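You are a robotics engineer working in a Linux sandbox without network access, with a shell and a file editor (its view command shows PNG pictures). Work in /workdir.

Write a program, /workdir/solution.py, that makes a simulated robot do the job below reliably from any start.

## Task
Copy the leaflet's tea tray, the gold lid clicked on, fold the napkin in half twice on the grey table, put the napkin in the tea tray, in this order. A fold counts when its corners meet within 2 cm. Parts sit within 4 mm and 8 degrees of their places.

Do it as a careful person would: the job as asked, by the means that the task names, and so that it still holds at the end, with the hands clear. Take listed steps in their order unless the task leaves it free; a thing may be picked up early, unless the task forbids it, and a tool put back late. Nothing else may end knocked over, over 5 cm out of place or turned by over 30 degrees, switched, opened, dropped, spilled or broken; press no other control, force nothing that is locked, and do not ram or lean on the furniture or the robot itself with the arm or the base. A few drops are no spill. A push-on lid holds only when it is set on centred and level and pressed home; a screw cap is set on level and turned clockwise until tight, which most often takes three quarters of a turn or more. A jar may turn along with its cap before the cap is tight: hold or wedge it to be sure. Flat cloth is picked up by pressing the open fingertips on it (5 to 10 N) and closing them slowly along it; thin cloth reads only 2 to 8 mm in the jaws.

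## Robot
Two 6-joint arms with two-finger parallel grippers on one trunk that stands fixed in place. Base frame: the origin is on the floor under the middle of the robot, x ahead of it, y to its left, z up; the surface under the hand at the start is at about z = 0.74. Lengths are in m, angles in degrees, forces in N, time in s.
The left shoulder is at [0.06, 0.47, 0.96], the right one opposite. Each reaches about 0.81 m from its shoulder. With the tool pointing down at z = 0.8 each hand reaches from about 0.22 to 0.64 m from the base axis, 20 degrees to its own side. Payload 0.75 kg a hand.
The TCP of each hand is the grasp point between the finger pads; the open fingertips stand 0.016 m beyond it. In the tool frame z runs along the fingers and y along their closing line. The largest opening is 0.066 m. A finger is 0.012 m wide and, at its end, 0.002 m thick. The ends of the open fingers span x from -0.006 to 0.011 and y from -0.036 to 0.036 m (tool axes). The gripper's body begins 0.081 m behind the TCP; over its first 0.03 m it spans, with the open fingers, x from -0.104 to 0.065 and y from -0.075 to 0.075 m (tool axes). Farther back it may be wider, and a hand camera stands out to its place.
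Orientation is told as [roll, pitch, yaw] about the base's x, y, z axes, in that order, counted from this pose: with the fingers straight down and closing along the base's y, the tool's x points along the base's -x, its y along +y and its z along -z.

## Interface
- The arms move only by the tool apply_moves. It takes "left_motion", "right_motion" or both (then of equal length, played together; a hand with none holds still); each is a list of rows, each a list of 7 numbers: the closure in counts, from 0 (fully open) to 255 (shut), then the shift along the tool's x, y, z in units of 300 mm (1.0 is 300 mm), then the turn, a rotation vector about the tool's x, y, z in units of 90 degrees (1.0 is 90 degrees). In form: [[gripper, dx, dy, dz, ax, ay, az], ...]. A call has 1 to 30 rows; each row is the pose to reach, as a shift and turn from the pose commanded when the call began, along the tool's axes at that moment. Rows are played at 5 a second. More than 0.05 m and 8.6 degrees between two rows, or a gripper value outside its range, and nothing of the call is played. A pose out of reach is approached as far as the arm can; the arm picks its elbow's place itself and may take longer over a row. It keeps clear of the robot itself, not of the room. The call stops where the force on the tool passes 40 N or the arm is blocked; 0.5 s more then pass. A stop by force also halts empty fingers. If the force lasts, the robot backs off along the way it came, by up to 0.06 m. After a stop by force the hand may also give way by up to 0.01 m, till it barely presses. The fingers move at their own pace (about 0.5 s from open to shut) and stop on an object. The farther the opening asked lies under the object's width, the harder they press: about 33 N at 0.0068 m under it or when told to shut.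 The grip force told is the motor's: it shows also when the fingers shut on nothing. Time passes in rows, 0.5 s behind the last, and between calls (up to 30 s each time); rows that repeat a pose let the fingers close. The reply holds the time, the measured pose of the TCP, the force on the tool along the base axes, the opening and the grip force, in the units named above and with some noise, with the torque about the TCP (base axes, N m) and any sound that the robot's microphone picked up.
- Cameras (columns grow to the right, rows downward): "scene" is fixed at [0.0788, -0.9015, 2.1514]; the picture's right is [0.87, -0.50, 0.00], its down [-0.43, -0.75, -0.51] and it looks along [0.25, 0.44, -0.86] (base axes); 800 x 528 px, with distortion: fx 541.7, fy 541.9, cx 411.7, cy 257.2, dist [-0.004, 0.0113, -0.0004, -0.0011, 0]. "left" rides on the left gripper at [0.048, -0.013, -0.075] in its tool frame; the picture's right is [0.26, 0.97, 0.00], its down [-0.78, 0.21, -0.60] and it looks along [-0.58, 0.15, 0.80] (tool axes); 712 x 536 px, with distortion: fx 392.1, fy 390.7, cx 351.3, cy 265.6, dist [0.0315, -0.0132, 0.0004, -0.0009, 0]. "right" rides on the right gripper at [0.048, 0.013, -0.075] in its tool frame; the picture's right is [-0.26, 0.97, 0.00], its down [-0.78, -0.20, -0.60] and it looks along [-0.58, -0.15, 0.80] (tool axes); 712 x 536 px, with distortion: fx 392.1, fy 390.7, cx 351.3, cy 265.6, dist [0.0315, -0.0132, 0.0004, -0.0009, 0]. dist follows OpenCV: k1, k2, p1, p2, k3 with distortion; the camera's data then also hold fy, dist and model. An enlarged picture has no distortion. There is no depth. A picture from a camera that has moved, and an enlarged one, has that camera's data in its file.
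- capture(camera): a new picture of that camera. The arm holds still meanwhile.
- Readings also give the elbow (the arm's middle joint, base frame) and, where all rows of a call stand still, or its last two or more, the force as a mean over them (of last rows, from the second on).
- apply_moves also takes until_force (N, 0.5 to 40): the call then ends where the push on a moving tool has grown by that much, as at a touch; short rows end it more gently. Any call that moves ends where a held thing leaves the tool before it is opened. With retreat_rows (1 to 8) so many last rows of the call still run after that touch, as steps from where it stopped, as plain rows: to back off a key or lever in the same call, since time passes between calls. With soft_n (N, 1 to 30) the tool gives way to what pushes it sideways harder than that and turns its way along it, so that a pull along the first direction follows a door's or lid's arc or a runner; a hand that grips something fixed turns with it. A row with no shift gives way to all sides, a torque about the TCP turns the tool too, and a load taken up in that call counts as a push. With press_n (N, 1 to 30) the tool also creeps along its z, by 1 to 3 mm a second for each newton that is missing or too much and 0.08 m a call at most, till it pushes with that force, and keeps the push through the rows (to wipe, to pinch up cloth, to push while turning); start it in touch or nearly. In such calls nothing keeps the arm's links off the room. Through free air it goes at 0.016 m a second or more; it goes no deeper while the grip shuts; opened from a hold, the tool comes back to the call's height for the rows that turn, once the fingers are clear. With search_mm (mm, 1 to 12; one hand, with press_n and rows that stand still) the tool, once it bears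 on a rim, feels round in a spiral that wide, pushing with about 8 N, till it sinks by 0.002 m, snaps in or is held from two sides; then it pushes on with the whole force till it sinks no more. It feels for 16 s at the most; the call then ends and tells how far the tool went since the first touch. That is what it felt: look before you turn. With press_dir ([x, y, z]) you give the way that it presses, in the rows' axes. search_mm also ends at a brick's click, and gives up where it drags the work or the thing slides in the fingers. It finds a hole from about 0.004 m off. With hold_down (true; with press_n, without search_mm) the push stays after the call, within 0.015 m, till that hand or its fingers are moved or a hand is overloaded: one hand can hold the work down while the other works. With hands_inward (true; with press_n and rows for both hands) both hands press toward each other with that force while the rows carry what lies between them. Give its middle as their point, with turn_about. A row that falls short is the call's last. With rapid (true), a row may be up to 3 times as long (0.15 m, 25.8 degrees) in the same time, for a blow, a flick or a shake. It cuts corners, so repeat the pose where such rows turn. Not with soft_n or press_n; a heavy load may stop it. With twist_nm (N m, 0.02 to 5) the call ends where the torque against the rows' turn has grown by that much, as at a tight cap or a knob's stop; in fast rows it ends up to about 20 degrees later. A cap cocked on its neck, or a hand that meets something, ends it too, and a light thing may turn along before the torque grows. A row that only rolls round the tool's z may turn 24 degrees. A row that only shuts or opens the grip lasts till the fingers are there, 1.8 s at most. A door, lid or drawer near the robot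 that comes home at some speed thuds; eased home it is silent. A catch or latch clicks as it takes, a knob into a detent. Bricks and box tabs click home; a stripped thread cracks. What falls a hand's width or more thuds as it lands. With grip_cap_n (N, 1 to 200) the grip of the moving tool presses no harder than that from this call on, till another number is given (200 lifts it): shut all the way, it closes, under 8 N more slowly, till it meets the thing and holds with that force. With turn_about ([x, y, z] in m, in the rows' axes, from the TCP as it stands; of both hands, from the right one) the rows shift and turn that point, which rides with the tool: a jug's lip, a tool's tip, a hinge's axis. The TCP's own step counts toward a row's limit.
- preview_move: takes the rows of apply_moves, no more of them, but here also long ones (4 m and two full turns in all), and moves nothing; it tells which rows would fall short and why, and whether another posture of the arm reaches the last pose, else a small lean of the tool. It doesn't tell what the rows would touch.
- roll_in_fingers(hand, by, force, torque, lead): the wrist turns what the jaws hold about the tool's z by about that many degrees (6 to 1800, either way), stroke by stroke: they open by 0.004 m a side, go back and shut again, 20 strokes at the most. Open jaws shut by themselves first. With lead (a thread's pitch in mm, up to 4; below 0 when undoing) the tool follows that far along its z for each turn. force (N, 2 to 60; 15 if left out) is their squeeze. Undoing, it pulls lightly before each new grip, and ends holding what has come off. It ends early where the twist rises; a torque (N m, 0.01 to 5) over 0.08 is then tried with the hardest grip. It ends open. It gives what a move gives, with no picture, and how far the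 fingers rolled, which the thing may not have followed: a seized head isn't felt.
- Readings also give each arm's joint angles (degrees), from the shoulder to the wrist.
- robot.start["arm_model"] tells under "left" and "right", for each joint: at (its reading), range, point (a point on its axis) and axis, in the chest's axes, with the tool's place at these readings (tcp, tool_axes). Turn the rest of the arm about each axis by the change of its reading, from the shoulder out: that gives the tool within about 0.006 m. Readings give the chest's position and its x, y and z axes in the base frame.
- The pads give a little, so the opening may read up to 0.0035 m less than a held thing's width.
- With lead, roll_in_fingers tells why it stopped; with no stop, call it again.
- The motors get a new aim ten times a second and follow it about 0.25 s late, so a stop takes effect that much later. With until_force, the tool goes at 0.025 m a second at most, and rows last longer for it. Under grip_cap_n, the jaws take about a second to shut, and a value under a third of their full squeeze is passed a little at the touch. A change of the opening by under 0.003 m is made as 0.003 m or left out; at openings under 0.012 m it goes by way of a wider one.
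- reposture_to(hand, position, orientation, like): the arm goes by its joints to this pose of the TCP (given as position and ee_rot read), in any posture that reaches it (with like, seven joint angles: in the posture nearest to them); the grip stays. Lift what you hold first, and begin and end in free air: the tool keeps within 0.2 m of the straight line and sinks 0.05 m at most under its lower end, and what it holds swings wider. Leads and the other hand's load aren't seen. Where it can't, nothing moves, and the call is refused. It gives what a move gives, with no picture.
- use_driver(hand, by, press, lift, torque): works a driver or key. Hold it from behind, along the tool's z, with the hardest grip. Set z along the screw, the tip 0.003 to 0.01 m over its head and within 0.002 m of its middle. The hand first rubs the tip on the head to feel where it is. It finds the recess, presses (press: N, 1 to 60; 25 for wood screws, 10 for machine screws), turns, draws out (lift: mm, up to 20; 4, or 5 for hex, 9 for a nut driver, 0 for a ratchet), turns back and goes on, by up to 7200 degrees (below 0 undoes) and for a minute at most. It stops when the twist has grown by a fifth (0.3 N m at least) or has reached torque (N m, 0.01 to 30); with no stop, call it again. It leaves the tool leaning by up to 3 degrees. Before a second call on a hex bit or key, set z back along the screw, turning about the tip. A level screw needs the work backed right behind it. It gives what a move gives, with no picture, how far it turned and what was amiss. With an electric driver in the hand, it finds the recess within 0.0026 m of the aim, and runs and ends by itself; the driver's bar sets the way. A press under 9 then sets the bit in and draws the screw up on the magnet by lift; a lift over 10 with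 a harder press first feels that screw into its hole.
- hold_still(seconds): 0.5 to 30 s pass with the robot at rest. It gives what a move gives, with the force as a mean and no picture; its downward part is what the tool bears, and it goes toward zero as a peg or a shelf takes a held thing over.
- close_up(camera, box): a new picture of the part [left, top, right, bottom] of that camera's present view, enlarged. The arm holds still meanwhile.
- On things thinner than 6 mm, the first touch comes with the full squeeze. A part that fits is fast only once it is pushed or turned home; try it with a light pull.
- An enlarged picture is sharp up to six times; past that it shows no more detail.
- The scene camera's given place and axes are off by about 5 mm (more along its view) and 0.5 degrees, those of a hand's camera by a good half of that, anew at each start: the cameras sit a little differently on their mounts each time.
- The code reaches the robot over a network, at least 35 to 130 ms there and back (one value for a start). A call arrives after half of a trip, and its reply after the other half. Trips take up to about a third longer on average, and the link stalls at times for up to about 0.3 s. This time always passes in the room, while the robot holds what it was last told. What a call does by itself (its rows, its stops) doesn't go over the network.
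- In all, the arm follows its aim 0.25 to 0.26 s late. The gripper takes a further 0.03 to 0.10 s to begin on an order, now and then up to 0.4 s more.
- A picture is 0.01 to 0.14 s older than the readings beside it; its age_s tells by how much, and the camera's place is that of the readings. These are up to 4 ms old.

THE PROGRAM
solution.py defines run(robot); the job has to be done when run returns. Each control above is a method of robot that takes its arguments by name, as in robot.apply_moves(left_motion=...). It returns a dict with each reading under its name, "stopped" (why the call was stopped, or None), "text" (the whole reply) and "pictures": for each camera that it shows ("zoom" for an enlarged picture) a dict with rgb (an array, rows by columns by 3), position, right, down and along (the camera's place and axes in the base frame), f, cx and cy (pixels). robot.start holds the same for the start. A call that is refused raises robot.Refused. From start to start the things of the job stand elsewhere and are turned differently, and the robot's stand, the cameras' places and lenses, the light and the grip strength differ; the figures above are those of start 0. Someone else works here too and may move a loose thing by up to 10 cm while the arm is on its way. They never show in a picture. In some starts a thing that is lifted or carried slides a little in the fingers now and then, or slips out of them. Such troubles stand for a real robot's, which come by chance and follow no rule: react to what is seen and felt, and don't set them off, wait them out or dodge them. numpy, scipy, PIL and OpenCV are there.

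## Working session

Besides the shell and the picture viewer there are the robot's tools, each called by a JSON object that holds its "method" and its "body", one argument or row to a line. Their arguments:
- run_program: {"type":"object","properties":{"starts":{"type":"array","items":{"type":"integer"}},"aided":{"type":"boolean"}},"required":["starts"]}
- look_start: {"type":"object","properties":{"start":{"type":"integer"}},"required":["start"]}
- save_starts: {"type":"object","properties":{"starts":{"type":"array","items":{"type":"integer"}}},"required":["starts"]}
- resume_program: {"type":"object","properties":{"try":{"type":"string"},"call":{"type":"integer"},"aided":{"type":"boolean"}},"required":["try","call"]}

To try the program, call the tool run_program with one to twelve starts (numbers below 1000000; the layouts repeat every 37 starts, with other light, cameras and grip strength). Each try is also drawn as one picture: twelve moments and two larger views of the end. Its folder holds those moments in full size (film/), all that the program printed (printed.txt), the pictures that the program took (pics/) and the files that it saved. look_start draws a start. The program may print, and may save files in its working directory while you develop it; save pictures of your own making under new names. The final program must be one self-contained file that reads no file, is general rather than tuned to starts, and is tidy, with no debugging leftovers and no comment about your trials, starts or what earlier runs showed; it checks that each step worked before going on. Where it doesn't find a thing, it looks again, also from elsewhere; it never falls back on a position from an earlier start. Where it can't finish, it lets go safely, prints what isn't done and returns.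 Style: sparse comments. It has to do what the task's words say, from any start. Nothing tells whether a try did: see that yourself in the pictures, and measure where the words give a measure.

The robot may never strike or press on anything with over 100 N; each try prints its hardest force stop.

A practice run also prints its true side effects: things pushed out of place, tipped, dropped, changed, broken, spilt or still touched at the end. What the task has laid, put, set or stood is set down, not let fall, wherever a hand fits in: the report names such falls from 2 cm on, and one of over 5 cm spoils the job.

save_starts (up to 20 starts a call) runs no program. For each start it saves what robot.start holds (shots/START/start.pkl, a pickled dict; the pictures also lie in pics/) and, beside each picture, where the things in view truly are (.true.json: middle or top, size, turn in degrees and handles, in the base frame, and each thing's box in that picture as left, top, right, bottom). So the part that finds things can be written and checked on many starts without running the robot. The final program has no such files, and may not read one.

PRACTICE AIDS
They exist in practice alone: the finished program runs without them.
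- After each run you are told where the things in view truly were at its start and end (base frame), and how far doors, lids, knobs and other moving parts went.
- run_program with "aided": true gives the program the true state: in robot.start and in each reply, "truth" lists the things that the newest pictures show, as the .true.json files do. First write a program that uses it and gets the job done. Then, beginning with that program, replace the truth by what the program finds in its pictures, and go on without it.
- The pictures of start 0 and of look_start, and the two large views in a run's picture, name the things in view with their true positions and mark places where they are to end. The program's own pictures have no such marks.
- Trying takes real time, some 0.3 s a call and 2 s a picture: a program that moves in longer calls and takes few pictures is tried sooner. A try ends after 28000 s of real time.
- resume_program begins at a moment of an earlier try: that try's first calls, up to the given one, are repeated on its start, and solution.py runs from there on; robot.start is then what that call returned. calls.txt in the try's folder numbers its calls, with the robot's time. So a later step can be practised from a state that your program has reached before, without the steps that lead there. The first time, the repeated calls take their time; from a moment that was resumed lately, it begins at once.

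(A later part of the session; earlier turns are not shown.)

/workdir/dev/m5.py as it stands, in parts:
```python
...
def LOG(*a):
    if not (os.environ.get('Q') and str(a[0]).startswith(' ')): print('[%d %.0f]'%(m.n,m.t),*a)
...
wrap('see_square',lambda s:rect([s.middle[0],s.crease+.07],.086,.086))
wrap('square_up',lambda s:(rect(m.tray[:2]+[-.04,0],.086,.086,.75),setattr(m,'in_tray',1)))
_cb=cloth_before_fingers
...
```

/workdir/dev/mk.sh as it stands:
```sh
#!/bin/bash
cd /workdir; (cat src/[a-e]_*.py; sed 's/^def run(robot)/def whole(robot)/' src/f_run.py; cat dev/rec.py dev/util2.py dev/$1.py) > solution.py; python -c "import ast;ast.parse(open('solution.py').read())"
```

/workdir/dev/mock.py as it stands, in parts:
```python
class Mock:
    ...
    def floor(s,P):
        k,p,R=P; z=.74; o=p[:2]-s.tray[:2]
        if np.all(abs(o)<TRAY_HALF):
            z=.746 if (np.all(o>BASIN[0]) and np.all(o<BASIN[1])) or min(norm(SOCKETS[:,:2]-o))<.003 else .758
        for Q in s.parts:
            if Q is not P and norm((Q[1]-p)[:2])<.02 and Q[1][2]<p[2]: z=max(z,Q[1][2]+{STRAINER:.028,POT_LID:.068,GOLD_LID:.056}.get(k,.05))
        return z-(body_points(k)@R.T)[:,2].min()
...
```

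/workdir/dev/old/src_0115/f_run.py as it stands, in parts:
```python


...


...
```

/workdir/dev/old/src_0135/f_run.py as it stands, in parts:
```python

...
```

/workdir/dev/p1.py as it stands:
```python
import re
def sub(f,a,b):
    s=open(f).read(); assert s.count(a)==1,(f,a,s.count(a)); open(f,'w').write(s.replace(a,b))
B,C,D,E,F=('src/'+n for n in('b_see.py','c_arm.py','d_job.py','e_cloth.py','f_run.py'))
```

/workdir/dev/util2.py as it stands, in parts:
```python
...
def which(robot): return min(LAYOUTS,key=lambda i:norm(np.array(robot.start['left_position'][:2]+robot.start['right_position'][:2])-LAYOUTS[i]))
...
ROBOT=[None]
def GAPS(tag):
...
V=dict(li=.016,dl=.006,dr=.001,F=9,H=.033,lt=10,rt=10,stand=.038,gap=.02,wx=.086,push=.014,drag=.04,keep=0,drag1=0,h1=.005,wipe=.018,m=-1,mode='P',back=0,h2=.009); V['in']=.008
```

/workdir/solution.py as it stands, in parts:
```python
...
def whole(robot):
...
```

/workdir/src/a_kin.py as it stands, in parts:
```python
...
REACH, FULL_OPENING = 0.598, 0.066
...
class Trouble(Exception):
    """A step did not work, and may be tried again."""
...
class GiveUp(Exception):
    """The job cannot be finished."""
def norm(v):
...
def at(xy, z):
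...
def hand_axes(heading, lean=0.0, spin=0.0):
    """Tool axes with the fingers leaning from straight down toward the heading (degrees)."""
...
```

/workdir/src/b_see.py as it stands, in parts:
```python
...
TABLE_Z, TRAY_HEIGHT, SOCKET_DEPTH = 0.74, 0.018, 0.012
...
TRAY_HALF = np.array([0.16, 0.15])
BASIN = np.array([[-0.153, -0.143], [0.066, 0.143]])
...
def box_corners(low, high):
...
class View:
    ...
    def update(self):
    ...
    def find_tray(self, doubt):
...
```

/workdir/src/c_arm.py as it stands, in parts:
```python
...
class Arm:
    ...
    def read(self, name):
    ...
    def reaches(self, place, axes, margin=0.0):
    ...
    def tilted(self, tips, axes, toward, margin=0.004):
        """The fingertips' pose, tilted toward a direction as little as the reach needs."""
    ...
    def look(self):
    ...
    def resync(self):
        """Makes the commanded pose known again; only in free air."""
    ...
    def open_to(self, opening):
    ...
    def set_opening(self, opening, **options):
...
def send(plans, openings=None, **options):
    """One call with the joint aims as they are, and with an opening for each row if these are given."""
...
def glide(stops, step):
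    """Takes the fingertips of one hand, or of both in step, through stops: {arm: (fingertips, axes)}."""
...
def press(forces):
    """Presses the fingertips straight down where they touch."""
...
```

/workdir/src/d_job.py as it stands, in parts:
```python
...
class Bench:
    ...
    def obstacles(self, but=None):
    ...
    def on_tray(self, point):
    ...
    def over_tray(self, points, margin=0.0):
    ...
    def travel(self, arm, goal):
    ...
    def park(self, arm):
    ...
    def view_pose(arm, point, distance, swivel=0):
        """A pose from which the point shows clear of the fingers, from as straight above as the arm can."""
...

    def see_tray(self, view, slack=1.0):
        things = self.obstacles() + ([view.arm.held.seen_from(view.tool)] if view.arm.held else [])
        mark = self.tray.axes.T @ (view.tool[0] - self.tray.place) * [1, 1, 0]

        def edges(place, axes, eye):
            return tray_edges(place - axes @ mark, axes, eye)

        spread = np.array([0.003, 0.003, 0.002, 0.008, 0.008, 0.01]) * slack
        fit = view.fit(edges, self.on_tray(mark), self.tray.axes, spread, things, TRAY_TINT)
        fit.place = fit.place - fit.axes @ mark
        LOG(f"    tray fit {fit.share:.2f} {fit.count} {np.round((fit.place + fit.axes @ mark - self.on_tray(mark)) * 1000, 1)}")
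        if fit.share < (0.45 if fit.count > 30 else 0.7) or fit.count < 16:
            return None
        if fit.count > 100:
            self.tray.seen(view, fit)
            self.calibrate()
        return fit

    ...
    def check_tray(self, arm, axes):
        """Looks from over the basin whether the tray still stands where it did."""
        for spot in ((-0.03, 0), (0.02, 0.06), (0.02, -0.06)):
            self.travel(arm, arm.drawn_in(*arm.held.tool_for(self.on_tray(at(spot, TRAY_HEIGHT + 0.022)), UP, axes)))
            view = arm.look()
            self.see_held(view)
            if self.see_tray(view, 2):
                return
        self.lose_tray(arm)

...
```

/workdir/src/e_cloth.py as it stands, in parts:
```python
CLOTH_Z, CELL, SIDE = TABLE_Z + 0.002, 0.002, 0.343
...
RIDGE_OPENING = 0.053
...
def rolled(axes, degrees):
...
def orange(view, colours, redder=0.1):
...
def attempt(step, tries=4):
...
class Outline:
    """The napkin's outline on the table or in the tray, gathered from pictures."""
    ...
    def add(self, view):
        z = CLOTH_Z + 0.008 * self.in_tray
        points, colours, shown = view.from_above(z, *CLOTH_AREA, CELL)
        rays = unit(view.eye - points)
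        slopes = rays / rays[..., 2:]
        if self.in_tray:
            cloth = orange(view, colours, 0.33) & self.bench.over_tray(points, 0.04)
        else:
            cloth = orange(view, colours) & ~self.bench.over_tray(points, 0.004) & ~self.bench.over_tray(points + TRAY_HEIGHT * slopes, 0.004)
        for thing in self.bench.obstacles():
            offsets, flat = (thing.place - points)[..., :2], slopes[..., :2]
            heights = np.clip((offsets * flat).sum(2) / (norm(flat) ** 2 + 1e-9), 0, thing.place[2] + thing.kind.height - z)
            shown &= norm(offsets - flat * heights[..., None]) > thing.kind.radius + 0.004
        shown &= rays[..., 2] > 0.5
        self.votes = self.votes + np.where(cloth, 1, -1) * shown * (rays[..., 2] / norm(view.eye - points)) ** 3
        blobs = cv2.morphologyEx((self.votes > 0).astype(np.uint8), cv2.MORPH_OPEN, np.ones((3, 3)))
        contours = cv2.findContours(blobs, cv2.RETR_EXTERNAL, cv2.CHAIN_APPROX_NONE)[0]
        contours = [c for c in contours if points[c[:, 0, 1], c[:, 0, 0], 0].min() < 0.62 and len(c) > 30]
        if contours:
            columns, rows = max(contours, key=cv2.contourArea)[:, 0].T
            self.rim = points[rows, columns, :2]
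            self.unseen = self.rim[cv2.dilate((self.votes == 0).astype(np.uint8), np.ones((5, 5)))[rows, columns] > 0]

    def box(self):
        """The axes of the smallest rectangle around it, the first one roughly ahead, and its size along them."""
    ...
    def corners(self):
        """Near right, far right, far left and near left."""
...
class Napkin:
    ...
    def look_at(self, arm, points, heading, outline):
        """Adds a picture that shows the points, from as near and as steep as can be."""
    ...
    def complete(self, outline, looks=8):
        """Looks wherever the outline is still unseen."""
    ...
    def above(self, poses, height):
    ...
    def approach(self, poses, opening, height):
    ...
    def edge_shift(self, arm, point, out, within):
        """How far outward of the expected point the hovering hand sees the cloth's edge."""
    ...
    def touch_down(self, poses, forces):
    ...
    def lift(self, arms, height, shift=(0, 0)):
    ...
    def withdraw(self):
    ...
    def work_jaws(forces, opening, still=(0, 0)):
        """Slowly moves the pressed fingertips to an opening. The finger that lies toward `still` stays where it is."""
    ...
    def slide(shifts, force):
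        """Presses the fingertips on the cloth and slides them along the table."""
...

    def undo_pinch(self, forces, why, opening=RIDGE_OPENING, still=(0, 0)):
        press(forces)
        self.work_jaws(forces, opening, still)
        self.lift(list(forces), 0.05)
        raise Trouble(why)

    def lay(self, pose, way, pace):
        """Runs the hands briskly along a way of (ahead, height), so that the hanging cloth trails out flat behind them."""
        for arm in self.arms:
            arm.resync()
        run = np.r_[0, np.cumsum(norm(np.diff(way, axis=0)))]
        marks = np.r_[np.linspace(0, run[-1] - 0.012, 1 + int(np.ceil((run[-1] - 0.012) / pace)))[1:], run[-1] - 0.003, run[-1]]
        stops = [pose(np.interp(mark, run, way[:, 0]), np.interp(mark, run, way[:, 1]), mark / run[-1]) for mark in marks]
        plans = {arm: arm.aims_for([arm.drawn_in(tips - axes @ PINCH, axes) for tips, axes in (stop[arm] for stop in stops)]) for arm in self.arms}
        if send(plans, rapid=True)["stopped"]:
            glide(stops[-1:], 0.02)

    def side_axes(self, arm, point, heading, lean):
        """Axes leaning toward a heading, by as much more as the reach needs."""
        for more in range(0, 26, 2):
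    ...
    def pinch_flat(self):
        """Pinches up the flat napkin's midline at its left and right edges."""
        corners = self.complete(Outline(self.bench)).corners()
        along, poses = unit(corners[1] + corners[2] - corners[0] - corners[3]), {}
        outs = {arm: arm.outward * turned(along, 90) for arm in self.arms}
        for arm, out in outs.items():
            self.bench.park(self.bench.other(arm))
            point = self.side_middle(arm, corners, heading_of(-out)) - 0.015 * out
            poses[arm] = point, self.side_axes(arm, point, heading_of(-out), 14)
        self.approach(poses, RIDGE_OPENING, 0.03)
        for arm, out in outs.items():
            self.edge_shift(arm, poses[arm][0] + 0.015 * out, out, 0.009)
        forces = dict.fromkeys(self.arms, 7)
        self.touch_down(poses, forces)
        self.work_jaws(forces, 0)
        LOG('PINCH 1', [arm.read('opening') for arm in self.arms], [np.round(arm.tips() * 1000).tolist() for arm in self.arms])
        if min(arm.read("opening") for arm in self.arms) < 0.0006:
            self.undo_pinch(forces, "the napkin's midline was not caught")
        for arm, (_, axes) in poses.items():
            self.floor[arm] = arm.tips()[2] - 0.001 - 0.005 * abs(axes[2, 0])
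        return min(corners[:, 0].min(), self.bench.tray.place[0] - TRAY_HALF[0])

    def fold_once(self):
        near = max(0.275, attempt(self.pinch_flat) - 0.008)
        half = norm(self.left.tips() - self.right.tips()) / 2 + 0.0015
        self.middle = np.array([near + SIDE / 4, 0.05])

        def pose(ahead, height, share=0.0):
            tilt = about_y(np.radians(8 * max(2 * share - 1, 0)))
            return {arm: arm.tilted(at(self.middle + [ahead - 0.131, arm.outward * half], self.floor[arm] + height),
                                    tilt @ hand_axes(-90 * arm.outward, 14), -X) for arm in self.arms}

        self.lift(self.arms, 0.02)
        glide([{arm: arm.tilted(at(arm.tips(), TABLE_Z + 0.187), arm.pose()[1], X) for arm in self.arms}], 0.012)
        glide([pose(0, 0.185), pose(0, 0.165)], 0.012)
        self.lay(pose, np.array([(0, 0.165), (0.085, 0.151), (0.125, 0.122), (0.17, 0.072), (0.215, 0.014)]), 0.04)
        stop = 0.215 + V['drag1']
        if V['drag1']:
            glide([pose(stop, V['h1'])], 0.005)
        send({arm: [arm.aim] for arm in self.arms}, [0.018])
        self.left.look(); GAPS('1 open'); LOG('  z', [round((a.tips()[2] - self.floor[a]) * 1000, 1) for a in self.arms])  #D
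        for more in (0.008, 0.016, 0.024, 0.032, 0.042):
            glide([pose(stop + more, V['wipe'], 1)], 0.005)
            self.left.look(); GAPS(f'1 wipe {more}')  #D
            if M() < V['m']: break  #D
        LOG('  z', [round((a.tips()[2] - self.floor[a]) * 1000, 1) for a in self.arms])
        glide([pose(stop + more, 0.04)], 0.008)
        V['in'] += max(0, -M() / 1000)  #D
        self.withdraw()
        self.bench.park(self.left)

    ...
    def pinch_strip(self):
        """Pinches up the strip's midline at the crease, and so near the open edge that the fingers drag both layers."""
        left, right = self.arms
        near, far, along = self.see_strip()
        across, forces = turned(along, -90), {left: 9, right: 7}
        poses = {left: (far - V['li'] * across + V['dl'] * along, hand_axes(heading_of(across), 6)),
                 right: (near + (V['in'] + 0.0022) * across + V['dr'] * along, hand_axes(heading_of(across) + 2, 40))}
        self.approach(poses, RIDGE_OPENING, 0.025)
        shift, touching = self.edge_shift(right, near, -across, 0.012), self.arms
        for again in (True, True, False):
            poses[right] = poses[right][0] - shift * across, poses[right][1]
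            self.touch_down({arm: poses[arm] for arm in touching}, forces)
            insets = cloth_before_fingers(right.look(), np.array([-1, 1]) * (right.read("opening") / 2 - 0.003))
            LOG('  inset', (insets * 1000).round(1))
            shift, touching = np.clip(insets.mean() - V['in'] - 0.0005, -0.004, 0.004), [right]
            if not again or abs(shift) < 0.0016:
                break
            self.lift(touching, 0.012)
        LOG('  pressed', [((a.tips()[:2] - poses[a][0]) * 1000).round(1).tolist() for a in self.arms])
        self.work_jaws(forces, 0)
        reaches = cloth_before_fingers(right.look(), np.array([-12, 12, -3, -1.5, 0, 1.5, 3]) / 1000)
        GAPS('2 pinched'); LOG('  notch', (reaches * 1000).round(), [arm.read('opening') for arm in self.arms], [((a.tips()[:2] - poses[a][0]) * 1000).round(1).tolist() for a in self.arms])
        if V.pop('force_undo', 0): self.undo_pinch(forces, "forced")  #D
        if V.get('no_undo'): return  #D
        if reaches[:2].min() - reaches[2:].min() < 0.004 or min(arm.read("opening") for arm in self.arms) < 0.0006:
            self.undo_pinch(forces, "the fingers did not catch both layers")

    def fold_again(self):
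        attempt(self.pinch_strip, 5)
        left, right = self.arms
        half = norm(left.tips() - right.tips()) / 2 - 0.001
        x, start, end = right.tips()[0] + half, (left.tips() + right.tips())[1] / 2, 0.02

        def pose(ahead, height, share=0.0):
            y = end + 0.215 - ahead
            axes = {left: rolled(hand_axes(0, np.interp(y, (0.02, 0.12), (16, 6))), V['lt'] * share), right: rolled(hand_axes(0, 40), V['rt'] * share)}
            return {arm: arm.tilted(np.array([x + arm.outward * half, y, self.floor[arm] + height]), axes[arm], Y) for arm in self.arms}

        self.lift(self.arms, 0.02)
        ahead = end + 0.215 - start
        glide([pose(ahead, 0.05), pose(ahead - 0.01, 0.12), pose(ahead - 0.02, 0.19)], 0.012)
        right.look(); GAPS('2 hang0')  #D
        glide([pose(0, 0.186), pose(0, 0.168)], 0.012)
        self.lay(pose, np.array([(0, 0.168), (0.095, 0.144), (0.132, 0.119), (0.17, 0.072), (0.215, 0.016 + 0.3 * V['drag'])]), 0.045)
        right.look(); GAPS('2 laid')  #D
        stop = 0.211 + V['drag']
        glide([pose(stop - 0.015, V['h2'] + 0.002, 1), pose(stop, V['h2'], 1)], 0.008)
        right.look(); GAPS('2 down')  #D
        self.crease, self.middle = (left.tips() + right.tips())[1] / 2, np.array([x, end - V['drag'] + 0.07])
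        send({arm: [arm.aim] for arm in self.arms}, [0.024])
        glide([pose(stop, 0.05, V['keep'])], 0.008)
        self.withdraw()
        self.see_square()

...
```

```bash
cd /workdir; cat > /tmp/p.py <<'EOF'
exec(open('dev/p1.py').read())
sub(D,"((-0.03, 0), (0.02, 0.06), (0.02, -0.06))","((-0.03, 0), (0, 0.06), (0, -0.06))")
s=open(E).read()
def cut(a,b,new):
    global s
    i=s.index(a); j=s.index(b,i) if b else len(s); s=s[:i]+new+s[j:]
def rep(a,b):
    global s
    assert s.count(a)==1,(a,s.count(a)); s=s.replace(a,b)
cut("        if self.in_tray:\n            cloth","        for thing in self.bench.obstacles()",'''        wood = self.bench.over_tray(points, 0.008) | self.bench.over_tray(points + TRAY_HEIGHT * slopes, 0.004)
        cloth = np.where(wood, orange(view, colours, 0.33) & self.in_tray, orange(view, colours))
''')
rep('''    def undo_pinch(self, forces, why, opening=RIDGE_OPENING, still=(0, 0)):
        press(forces)
        self.work_jaws(forces, opening, still)
        self.lift(list(forces), 0.05)
        raise Trouble(why)
''','''    def undo_pinch(self, forces, why, opening=RIDGE_OPENING, still=(0, 0)):
        press(forces)
        self.work_jaws(forces, opening, still)
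        self.lift(forces, 0.05)
        raise Trouble(why)

    @staticmethod
    def holds(arms):
        return min(arm.read("opening") for arm in arms) > 0.0006

    def pick_up(self, forces, *undoing):
        """Lifts the pinched cloth a little, and lets it go again if a hand is empty."""
        if self.holds(forces):
            self.lift(forces, 0.02)
            if self.holds(forces):
                return
            self.lift(forces, 0.001)
        self.undo_pinch(forces, "the napkin was not caught", *undoing)
''')
cut("        for arm, out in outs.items():\n            self.edge_shift","    def fold_once",'''        for arm, out in outs.items():
            shift = self.edge_shift(arm, poses[arm][0] + 0.015 * out, out, 0.019)
            poses[arm] = poses[arm][0] + (shift - np.clip(shift, -0.004, 0.009)) * out, poses[arm][1]
        forces = dict.fromkeys(self.arms, 7)
        self.touch_down(poses, forces)
        self.work_jaws(forces, 0)
        LOG('PINCH 1', [arm.read('opening') for arm in self.arms], [np.round(arm.tips() * 1000).tolist() for arm in self.arms])
        for arm, (_, axes) in poses.items():
            self.floor[arm] = arm.tips()[2] - 0.001 - 0.005 * abs(axes[2, 0])
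        span = norm(self.left.tips() - self.right.tips())
        self.pick_up(forces)
        return min(corners[:, 0].min(), self.bench.tray.place[0] - TRAY_HALF[0]), span

''')
rep('''        near = max(0.275, attempt(self.pinch_flat) - 0.008)
        half = norm(self.left.tips() - self.right.tips()) / 2 + 0.0015
        self.middle = np.array([near + SIDE / 4, 0.05])
''','''        near, span = attempt(self.pinch_flat)
        half, self.middle = span / 2 + 0.0015, np.array([max(0.275, near - 0.008) + SIDE / 4, 0.05])
''')
rep('''        self.lift(self.arms, 0.02)
        glide([{arm: arm.tilted(at(arm.tips(), TABLE_Z + 0.187)''','''        glide([{arm: arm.tilted(at(arm.tips(), TABLE_Z + 0.187)''')
cut("        stop = 0.215 + V['drag1']","        self.withdraw()",'''        glide([pose(0.227, 0.005)], 0.005)
        send({arm: [arm.aim] for arm in self.arms}, [0.018])
        glide([pose(0.251, 0.009, 1), pose(0.255, 0.04)], 0.008)
''')
cut("        if V.pop('force_undo'","    def fold_again",'''        if reaches[:2].min() - reaches[2:].min() < 0.004:
            self.undo_pinch(forces, "the fingers did not catch both layers")
        tips = left.tips(), right.tips()
        self.pick_up(forces)
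        return tips

''')
rep('''        attempt(self.pinch_strip, 5)
        left, right = self.arms
        half = norm(left.tips() - right.tips()) / 2 - 0.001
        x, start, end = right.tips()[0] + half, (left.tips() + right.tips())[1] / 2, 0.02
''','''        (left, right), (far, near) = self.arms, attempt(self.pinch_strip, 5)
        half = norm(far - near) / 2 - 0.001
        x, start, end = near[0] + half, (far + near)[1] / 2, 0.02
''')
rep('''        self.lift(self.arms, 0.02)
        ahead = end''','''        ahead = end''')
rep('''            axes = {left: rolled(hand_axes(0, np.interp(y, (0.02, 0.12), (16, 6))), V['lt'] * share), right: rolled(hand_axes(0, 40), V['rt'] * share)}
''','''            roll = 10 * share + V['pre'] * np.clip(height / 0.15, 0, 1)
            axes = {left: rolled(hand_axes(0, np.interp(y, (0.02, 0.12), (16, 6))), roll), right: rolled(hand_axes(0, 40), roll)}
''')
cut("        self.crease, self.middle = (left.tips()",None,'''        self.middle = np.array([x, end - V['drag'] + 0.07])
        self.crease = (left.tips() + right.tips())[1] / 2  #D
        send({arm: [arm.aim] for arm in self.arms}, [0.024])
        glide([pose(stop, 0.05)], 0.008)
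        self.withdraw()
        self.see_square()

    def see_square(self):
        self.bench.park(self.right)
        self.outline = self.complete(self.look_at(self.left, self.middle + box_corners((-0.1, -0.1), (0.1, 0.1)), -50, Outline(self.bench)))
        self.middle = self.outline.corners().mean(0)
        self.bench.park(self.left)
        LOG('  square', (self.outline.box()[1] * 1000).round(), ((self.outline.corners() - [0, self.crease]) * 1000).round().tolist()); GAPS('FOLD 2')
        if self.outline.box()[1].max() > SIDE / 2 + 0.045:
            raise GiveUp("the second fold went wrong")

    def pinch_square(self):
        """Pinches the last crease: the inner finger holds all layers down while the outer one sweeps the crease up to it."""
        arm, rim, opening = self.right, self.outline.rim, V['stand'] + V['gap']
        x = self.outline.corners()[:2, 0].mean()
        edge = np.array([x, rim[abs(rim[:, 0] - x) < 0.02, 1].min()])
        point, forces = edge + (V['stand'] - opening / 2) * Y, {arm: 9}
        axes = rolled(self.side_axes(arm, point, 0, 20), 2)
        self.approach({arm: (point, axes)}, opening, 0.05)
        LOG('  crease edge', round((self.crease - edge[1]) * 1000))
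        try:
            point = point - self.edge_shift(arm, edge, -Y, 0.018) * Y
            poses, behind = {arm: (point, axes)}, {arm: (point - V['back'] * Y, axes)}
            glide([self.above(behind, 0.04), self.above(behind, 0.016), self.above(poses, 0.009)], 0.006)
            self.touch_down(poses, forces)
            self.work_jaws(forces, 0, Y)
            LOG('PINCH 3', arm.read('opening')); arm.look(); GAPS('3 pinched')
            self.pick_up(forces, opening, Y)
        except Trouble:
            self.see_square()
            raise

    def carry_over(self):
        """Draws the folded napkin by its last crease over the rim into the basin."""
        attempt(self.pinch_square)
        arm, tray, xs = self.right, self.bench.tray, self.outline.rim[:, 0]
        x = BASIN[:, 0].mean() + 0.004 + np.clip(arm.tips()[0] - (xs.min() + xs.max()) / 2, -0.005, 0.015)

        def pose(y, height, roll):
            return {arm: arm.tilted(self.bench.on_tray([x, y, height]), tray.axes @ rolled(hand_axes(0, 8), roll), Y)}

        self.lift([arm], 0.031, -0.01 * Y)
        glide([pose(min(TRAY_HALF[1] + 0.03, arm.tips()[1] - tray.place[1] - 0.05), 0.033, 5)], 0.01)
        arm.look(); GAPS('3 before')  #D
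        if self.holds([arm]):
            glide([pose(0.09, 0.036, 5), pose(-0.03, 0.031, 5), pose(-0.07, 0.02, 15)], 0.01)
            arm.look(); GAPS('3 laid')  #D
        arm.set_opening(0.018)
        arm.resync()
        glide([{arm: (arm.tips() + [0, -0.005, 0.03], arm.pose()[1])}, {arm: (arm.tips() + [0, -0.015, 0.06], arm.pose()[1])}], 0.008)

    def see_in_tray(self):
        """The napkin's least and greatest x and y in the tray's frame."""
        tray, outline = self.bench.tray, Outline(self.bench, True)
        points = tray.place[:2] + box_corners(BASIN[0] + [0, 0.07], BASIN[1]) @ tray.axes[:2, :2].T
        for heading in (20, 70, -30):
            self.look_at(self.right, points, heading, outline)
            if len(outline.rim) and len(outline.unseen) < 6:
                break
            points = outline.unseen[::5] if len(outline.unseen) else points
        if not len(outline.rim) or outline.box()[1].min() < SIDE / 4:
            self.complete(self.look_at(self.right, self.middle + box_corners((-0.1, -0.1), (0.1, 0.1)), 20, outline))
        rim, self.middle = (outline.rim - tray.place[:2]) @ tray.axes[:2, :2], outline.rim.mean(0)
        LOG('  in tray', ((rim.min(0) - BASIN[0]) * 1000).round(), ((rim.max(0) - BASIN[1]) * 1000).round(), (outline.box()[1] * 1000).round(), len(outline.unseen)); GAPS('IN TRAY')
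        return rim.min(0), rim.max(0)

    def shove(self, spot, shift):
        """Slides the napkin by a spot that lies in the basin; both are given in the tray's frame."""
        arm = self.right
        self.floor[arm], floor = self.floor[arm] + TRAY_HEIGHT - SOCKET_DEPTH, self.floor[arm]
        poses = {arm: (self.bench.on_tray(at(spot, 0))[:2], hand_axes(20, 6))}
        self.approach(poses, 0.012, 0.04)
        glide([self.above(poses, 0.012), self.above(poses, 0.003)], 0.008)
        goal = np.clip(spot + shift, BASIN[0] + 0.025, BASIN[1] - 0.025)
        self.slide({arm: (self.bench.on_tray(at(goal, 0)) - arm.tips())[:2]}, 4)
        self.lift([arm], 0.06)
        self.floor[arm] = floor

    def put_in_tray(self):
        """Brings the napkin into the basin, and slides its loose edges against the wall, which evens out the layers."""
        self.bench.look_for_tray()
        self.carry_over()
        evened = False
        for _ in range(5):
            low, high = self.see_in_tray()
            x, sideways = low[0] + SIDE / 4, BASIN[:, 0].mean() - (low[0] + high[0]) / 2
            inside = np.all(low > BASIN[0] - 0.012) and np.all(high < BASIN[1] + 0.012)
            if low[1] > BASIN[1, 1] - 0.04:
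                print("the napkin slipped out")
                self.see_square()
                self.carry_over()
            elif inside and evened:
                return
            elif high[1] < BASIN[1, 1] + 0.012:
                self.shove(np.array([x, high[1] - 0.055]), [sideways, BASIN[1, 1] - high[1] + V['push']])
                evened = True
            else:
                self.shove(np.array([x, low[1] + 0.025]), [sideways, BASIN[1, 1] - high[1] - 0.005])
        raise GiveUp("the napkin does not lie within the basin")
''')
open(E,'w').write(s)
sub(D,'''    def see_tray(self, view, slack=1.0):''','''    def look_for_tray(self):
        """Finds the tray anew unless it still stands where it did."""
        self.right.open_to(FULL_OPENING)
        self.travel(self.right, self.view_pose(self.right, self.on_tray([0.02, 0.06, TRAY_HEIGHT]), 0.25))
        if not self.see_tray(self.right.look(), 2):
            self.find_tray()

    def see_tray(self, view, slack=1.0):''')
EOF
python /tmp/p.py; sed -i "s/wrap('square_up',lambda s:(rect(m.tray\[:2\]+\[-.04,0\],.086,.086,.75),setattr(m,'in_tray',1)))/wrap('carry_over',None,lambda s:(rect(m.tray[:2]+[-.04,0],.086,.086,.75),setattr(m,'in_tray',1)))/" dev/m5.py; grep -n "carry_over" dev/m5.py; sed -n '/def carry_over/,/def see_in_tray/p' dev/old/src_0135/e_cloth.py | head -3
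cat > dev/t_all.py <<'EOF'
def main(robot):
    k=which(robot)
    V.update(dl=(.006,.010)[k%2],pre=(0,0,22)[k%3],push=(.014,.009)[k//2%2]); V.update([dict(stand=.05,gap=.014,back=.008),dict(stand=.04,gap=.02,back=.02)][k//4%2])
    LOG('VARIANT',[V[n] for n in('dl','pre','push','stand')]); LOG('DL',V['dl']*1000)
    ROBOT[0]=robot; whole(robot)
EOF
for s in 18 2 30 1; do Q=1 python dev/m5.py $s t_all 2>&1 | tail -22 | cut -c1-150 > /tmp/o$s.txt & if [ $s = 2 ]; then wait; fi; done; wait; tail -n 22 /tmp/o18.txt; tail -n 8 /tmp/o2.txt /tmp/o30.txt /tmp/o1.txt
```

```text
25:wrap('carry_over',None,lambda s:(rect(m.tray[:2]+[-.04,0],.086,.086,.75),setattr(m,'in_tray',1)))
[0 0] VARIANT [0.006, 0, 0.009, 0.05]
[0 0] DL 6.0
[24 39] napkin [[346.0, -216.0], [666.0, -118.0], [588.0, 194.0], [264.0, 124.0]]
[283 427] PINCH 1 [0.002, 0.002] [[423.0, 148.0, 740.0], [499.0, -165.0, 740.0]]
[296 479] FOLD 1
[313 508] 2 pinched
[316 520] 2 hang0
[319 532] 2 laid
[321 537] 2 down
[328 557] FOLD 2
[338 573] PINCH 3 0.002
[339 573] 3 pinched
[343 581] 3 before
[345 588] 3 laid
[351 598] IN TRAY
[359 613] IN TRAY
real 80 sim 618 calls 363 
==> /tmp/o2.txt <==
[379 629] FOLD 2
[389 644] PINCH 3 0.002
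[390 644] 3 pinched
[394 651] 3 before
[396 658] 3 laid
[400 664] IN TRAY
[408 680] IN TRAY
real 88 sim 684 calls 412 

==> /tmp/o30.txt <==
[326 558] FOLD 2
[336 574] PINCH 3 0.002
[337 574] 3 pinched
[341 583] 3 before
[343 589] 3 laid
[351 602] IN TRAY
[363 625] IN TRAY
real 76 sim 630 calls 367 

==> /tmp/o1.txt <==
[338 575] FOLD 2
[348 591] PINCH 3 0.002
[349 591] 3 pinched
[353 598] 3 before
[355 605] 3 laid
[359 611] IN TRAY
[367 626] IN TRAY
real 83 sim 631 calls 371 
```

```bash
cd /workdir; dev/mk.sh t_all
```

```text
(no output)
```

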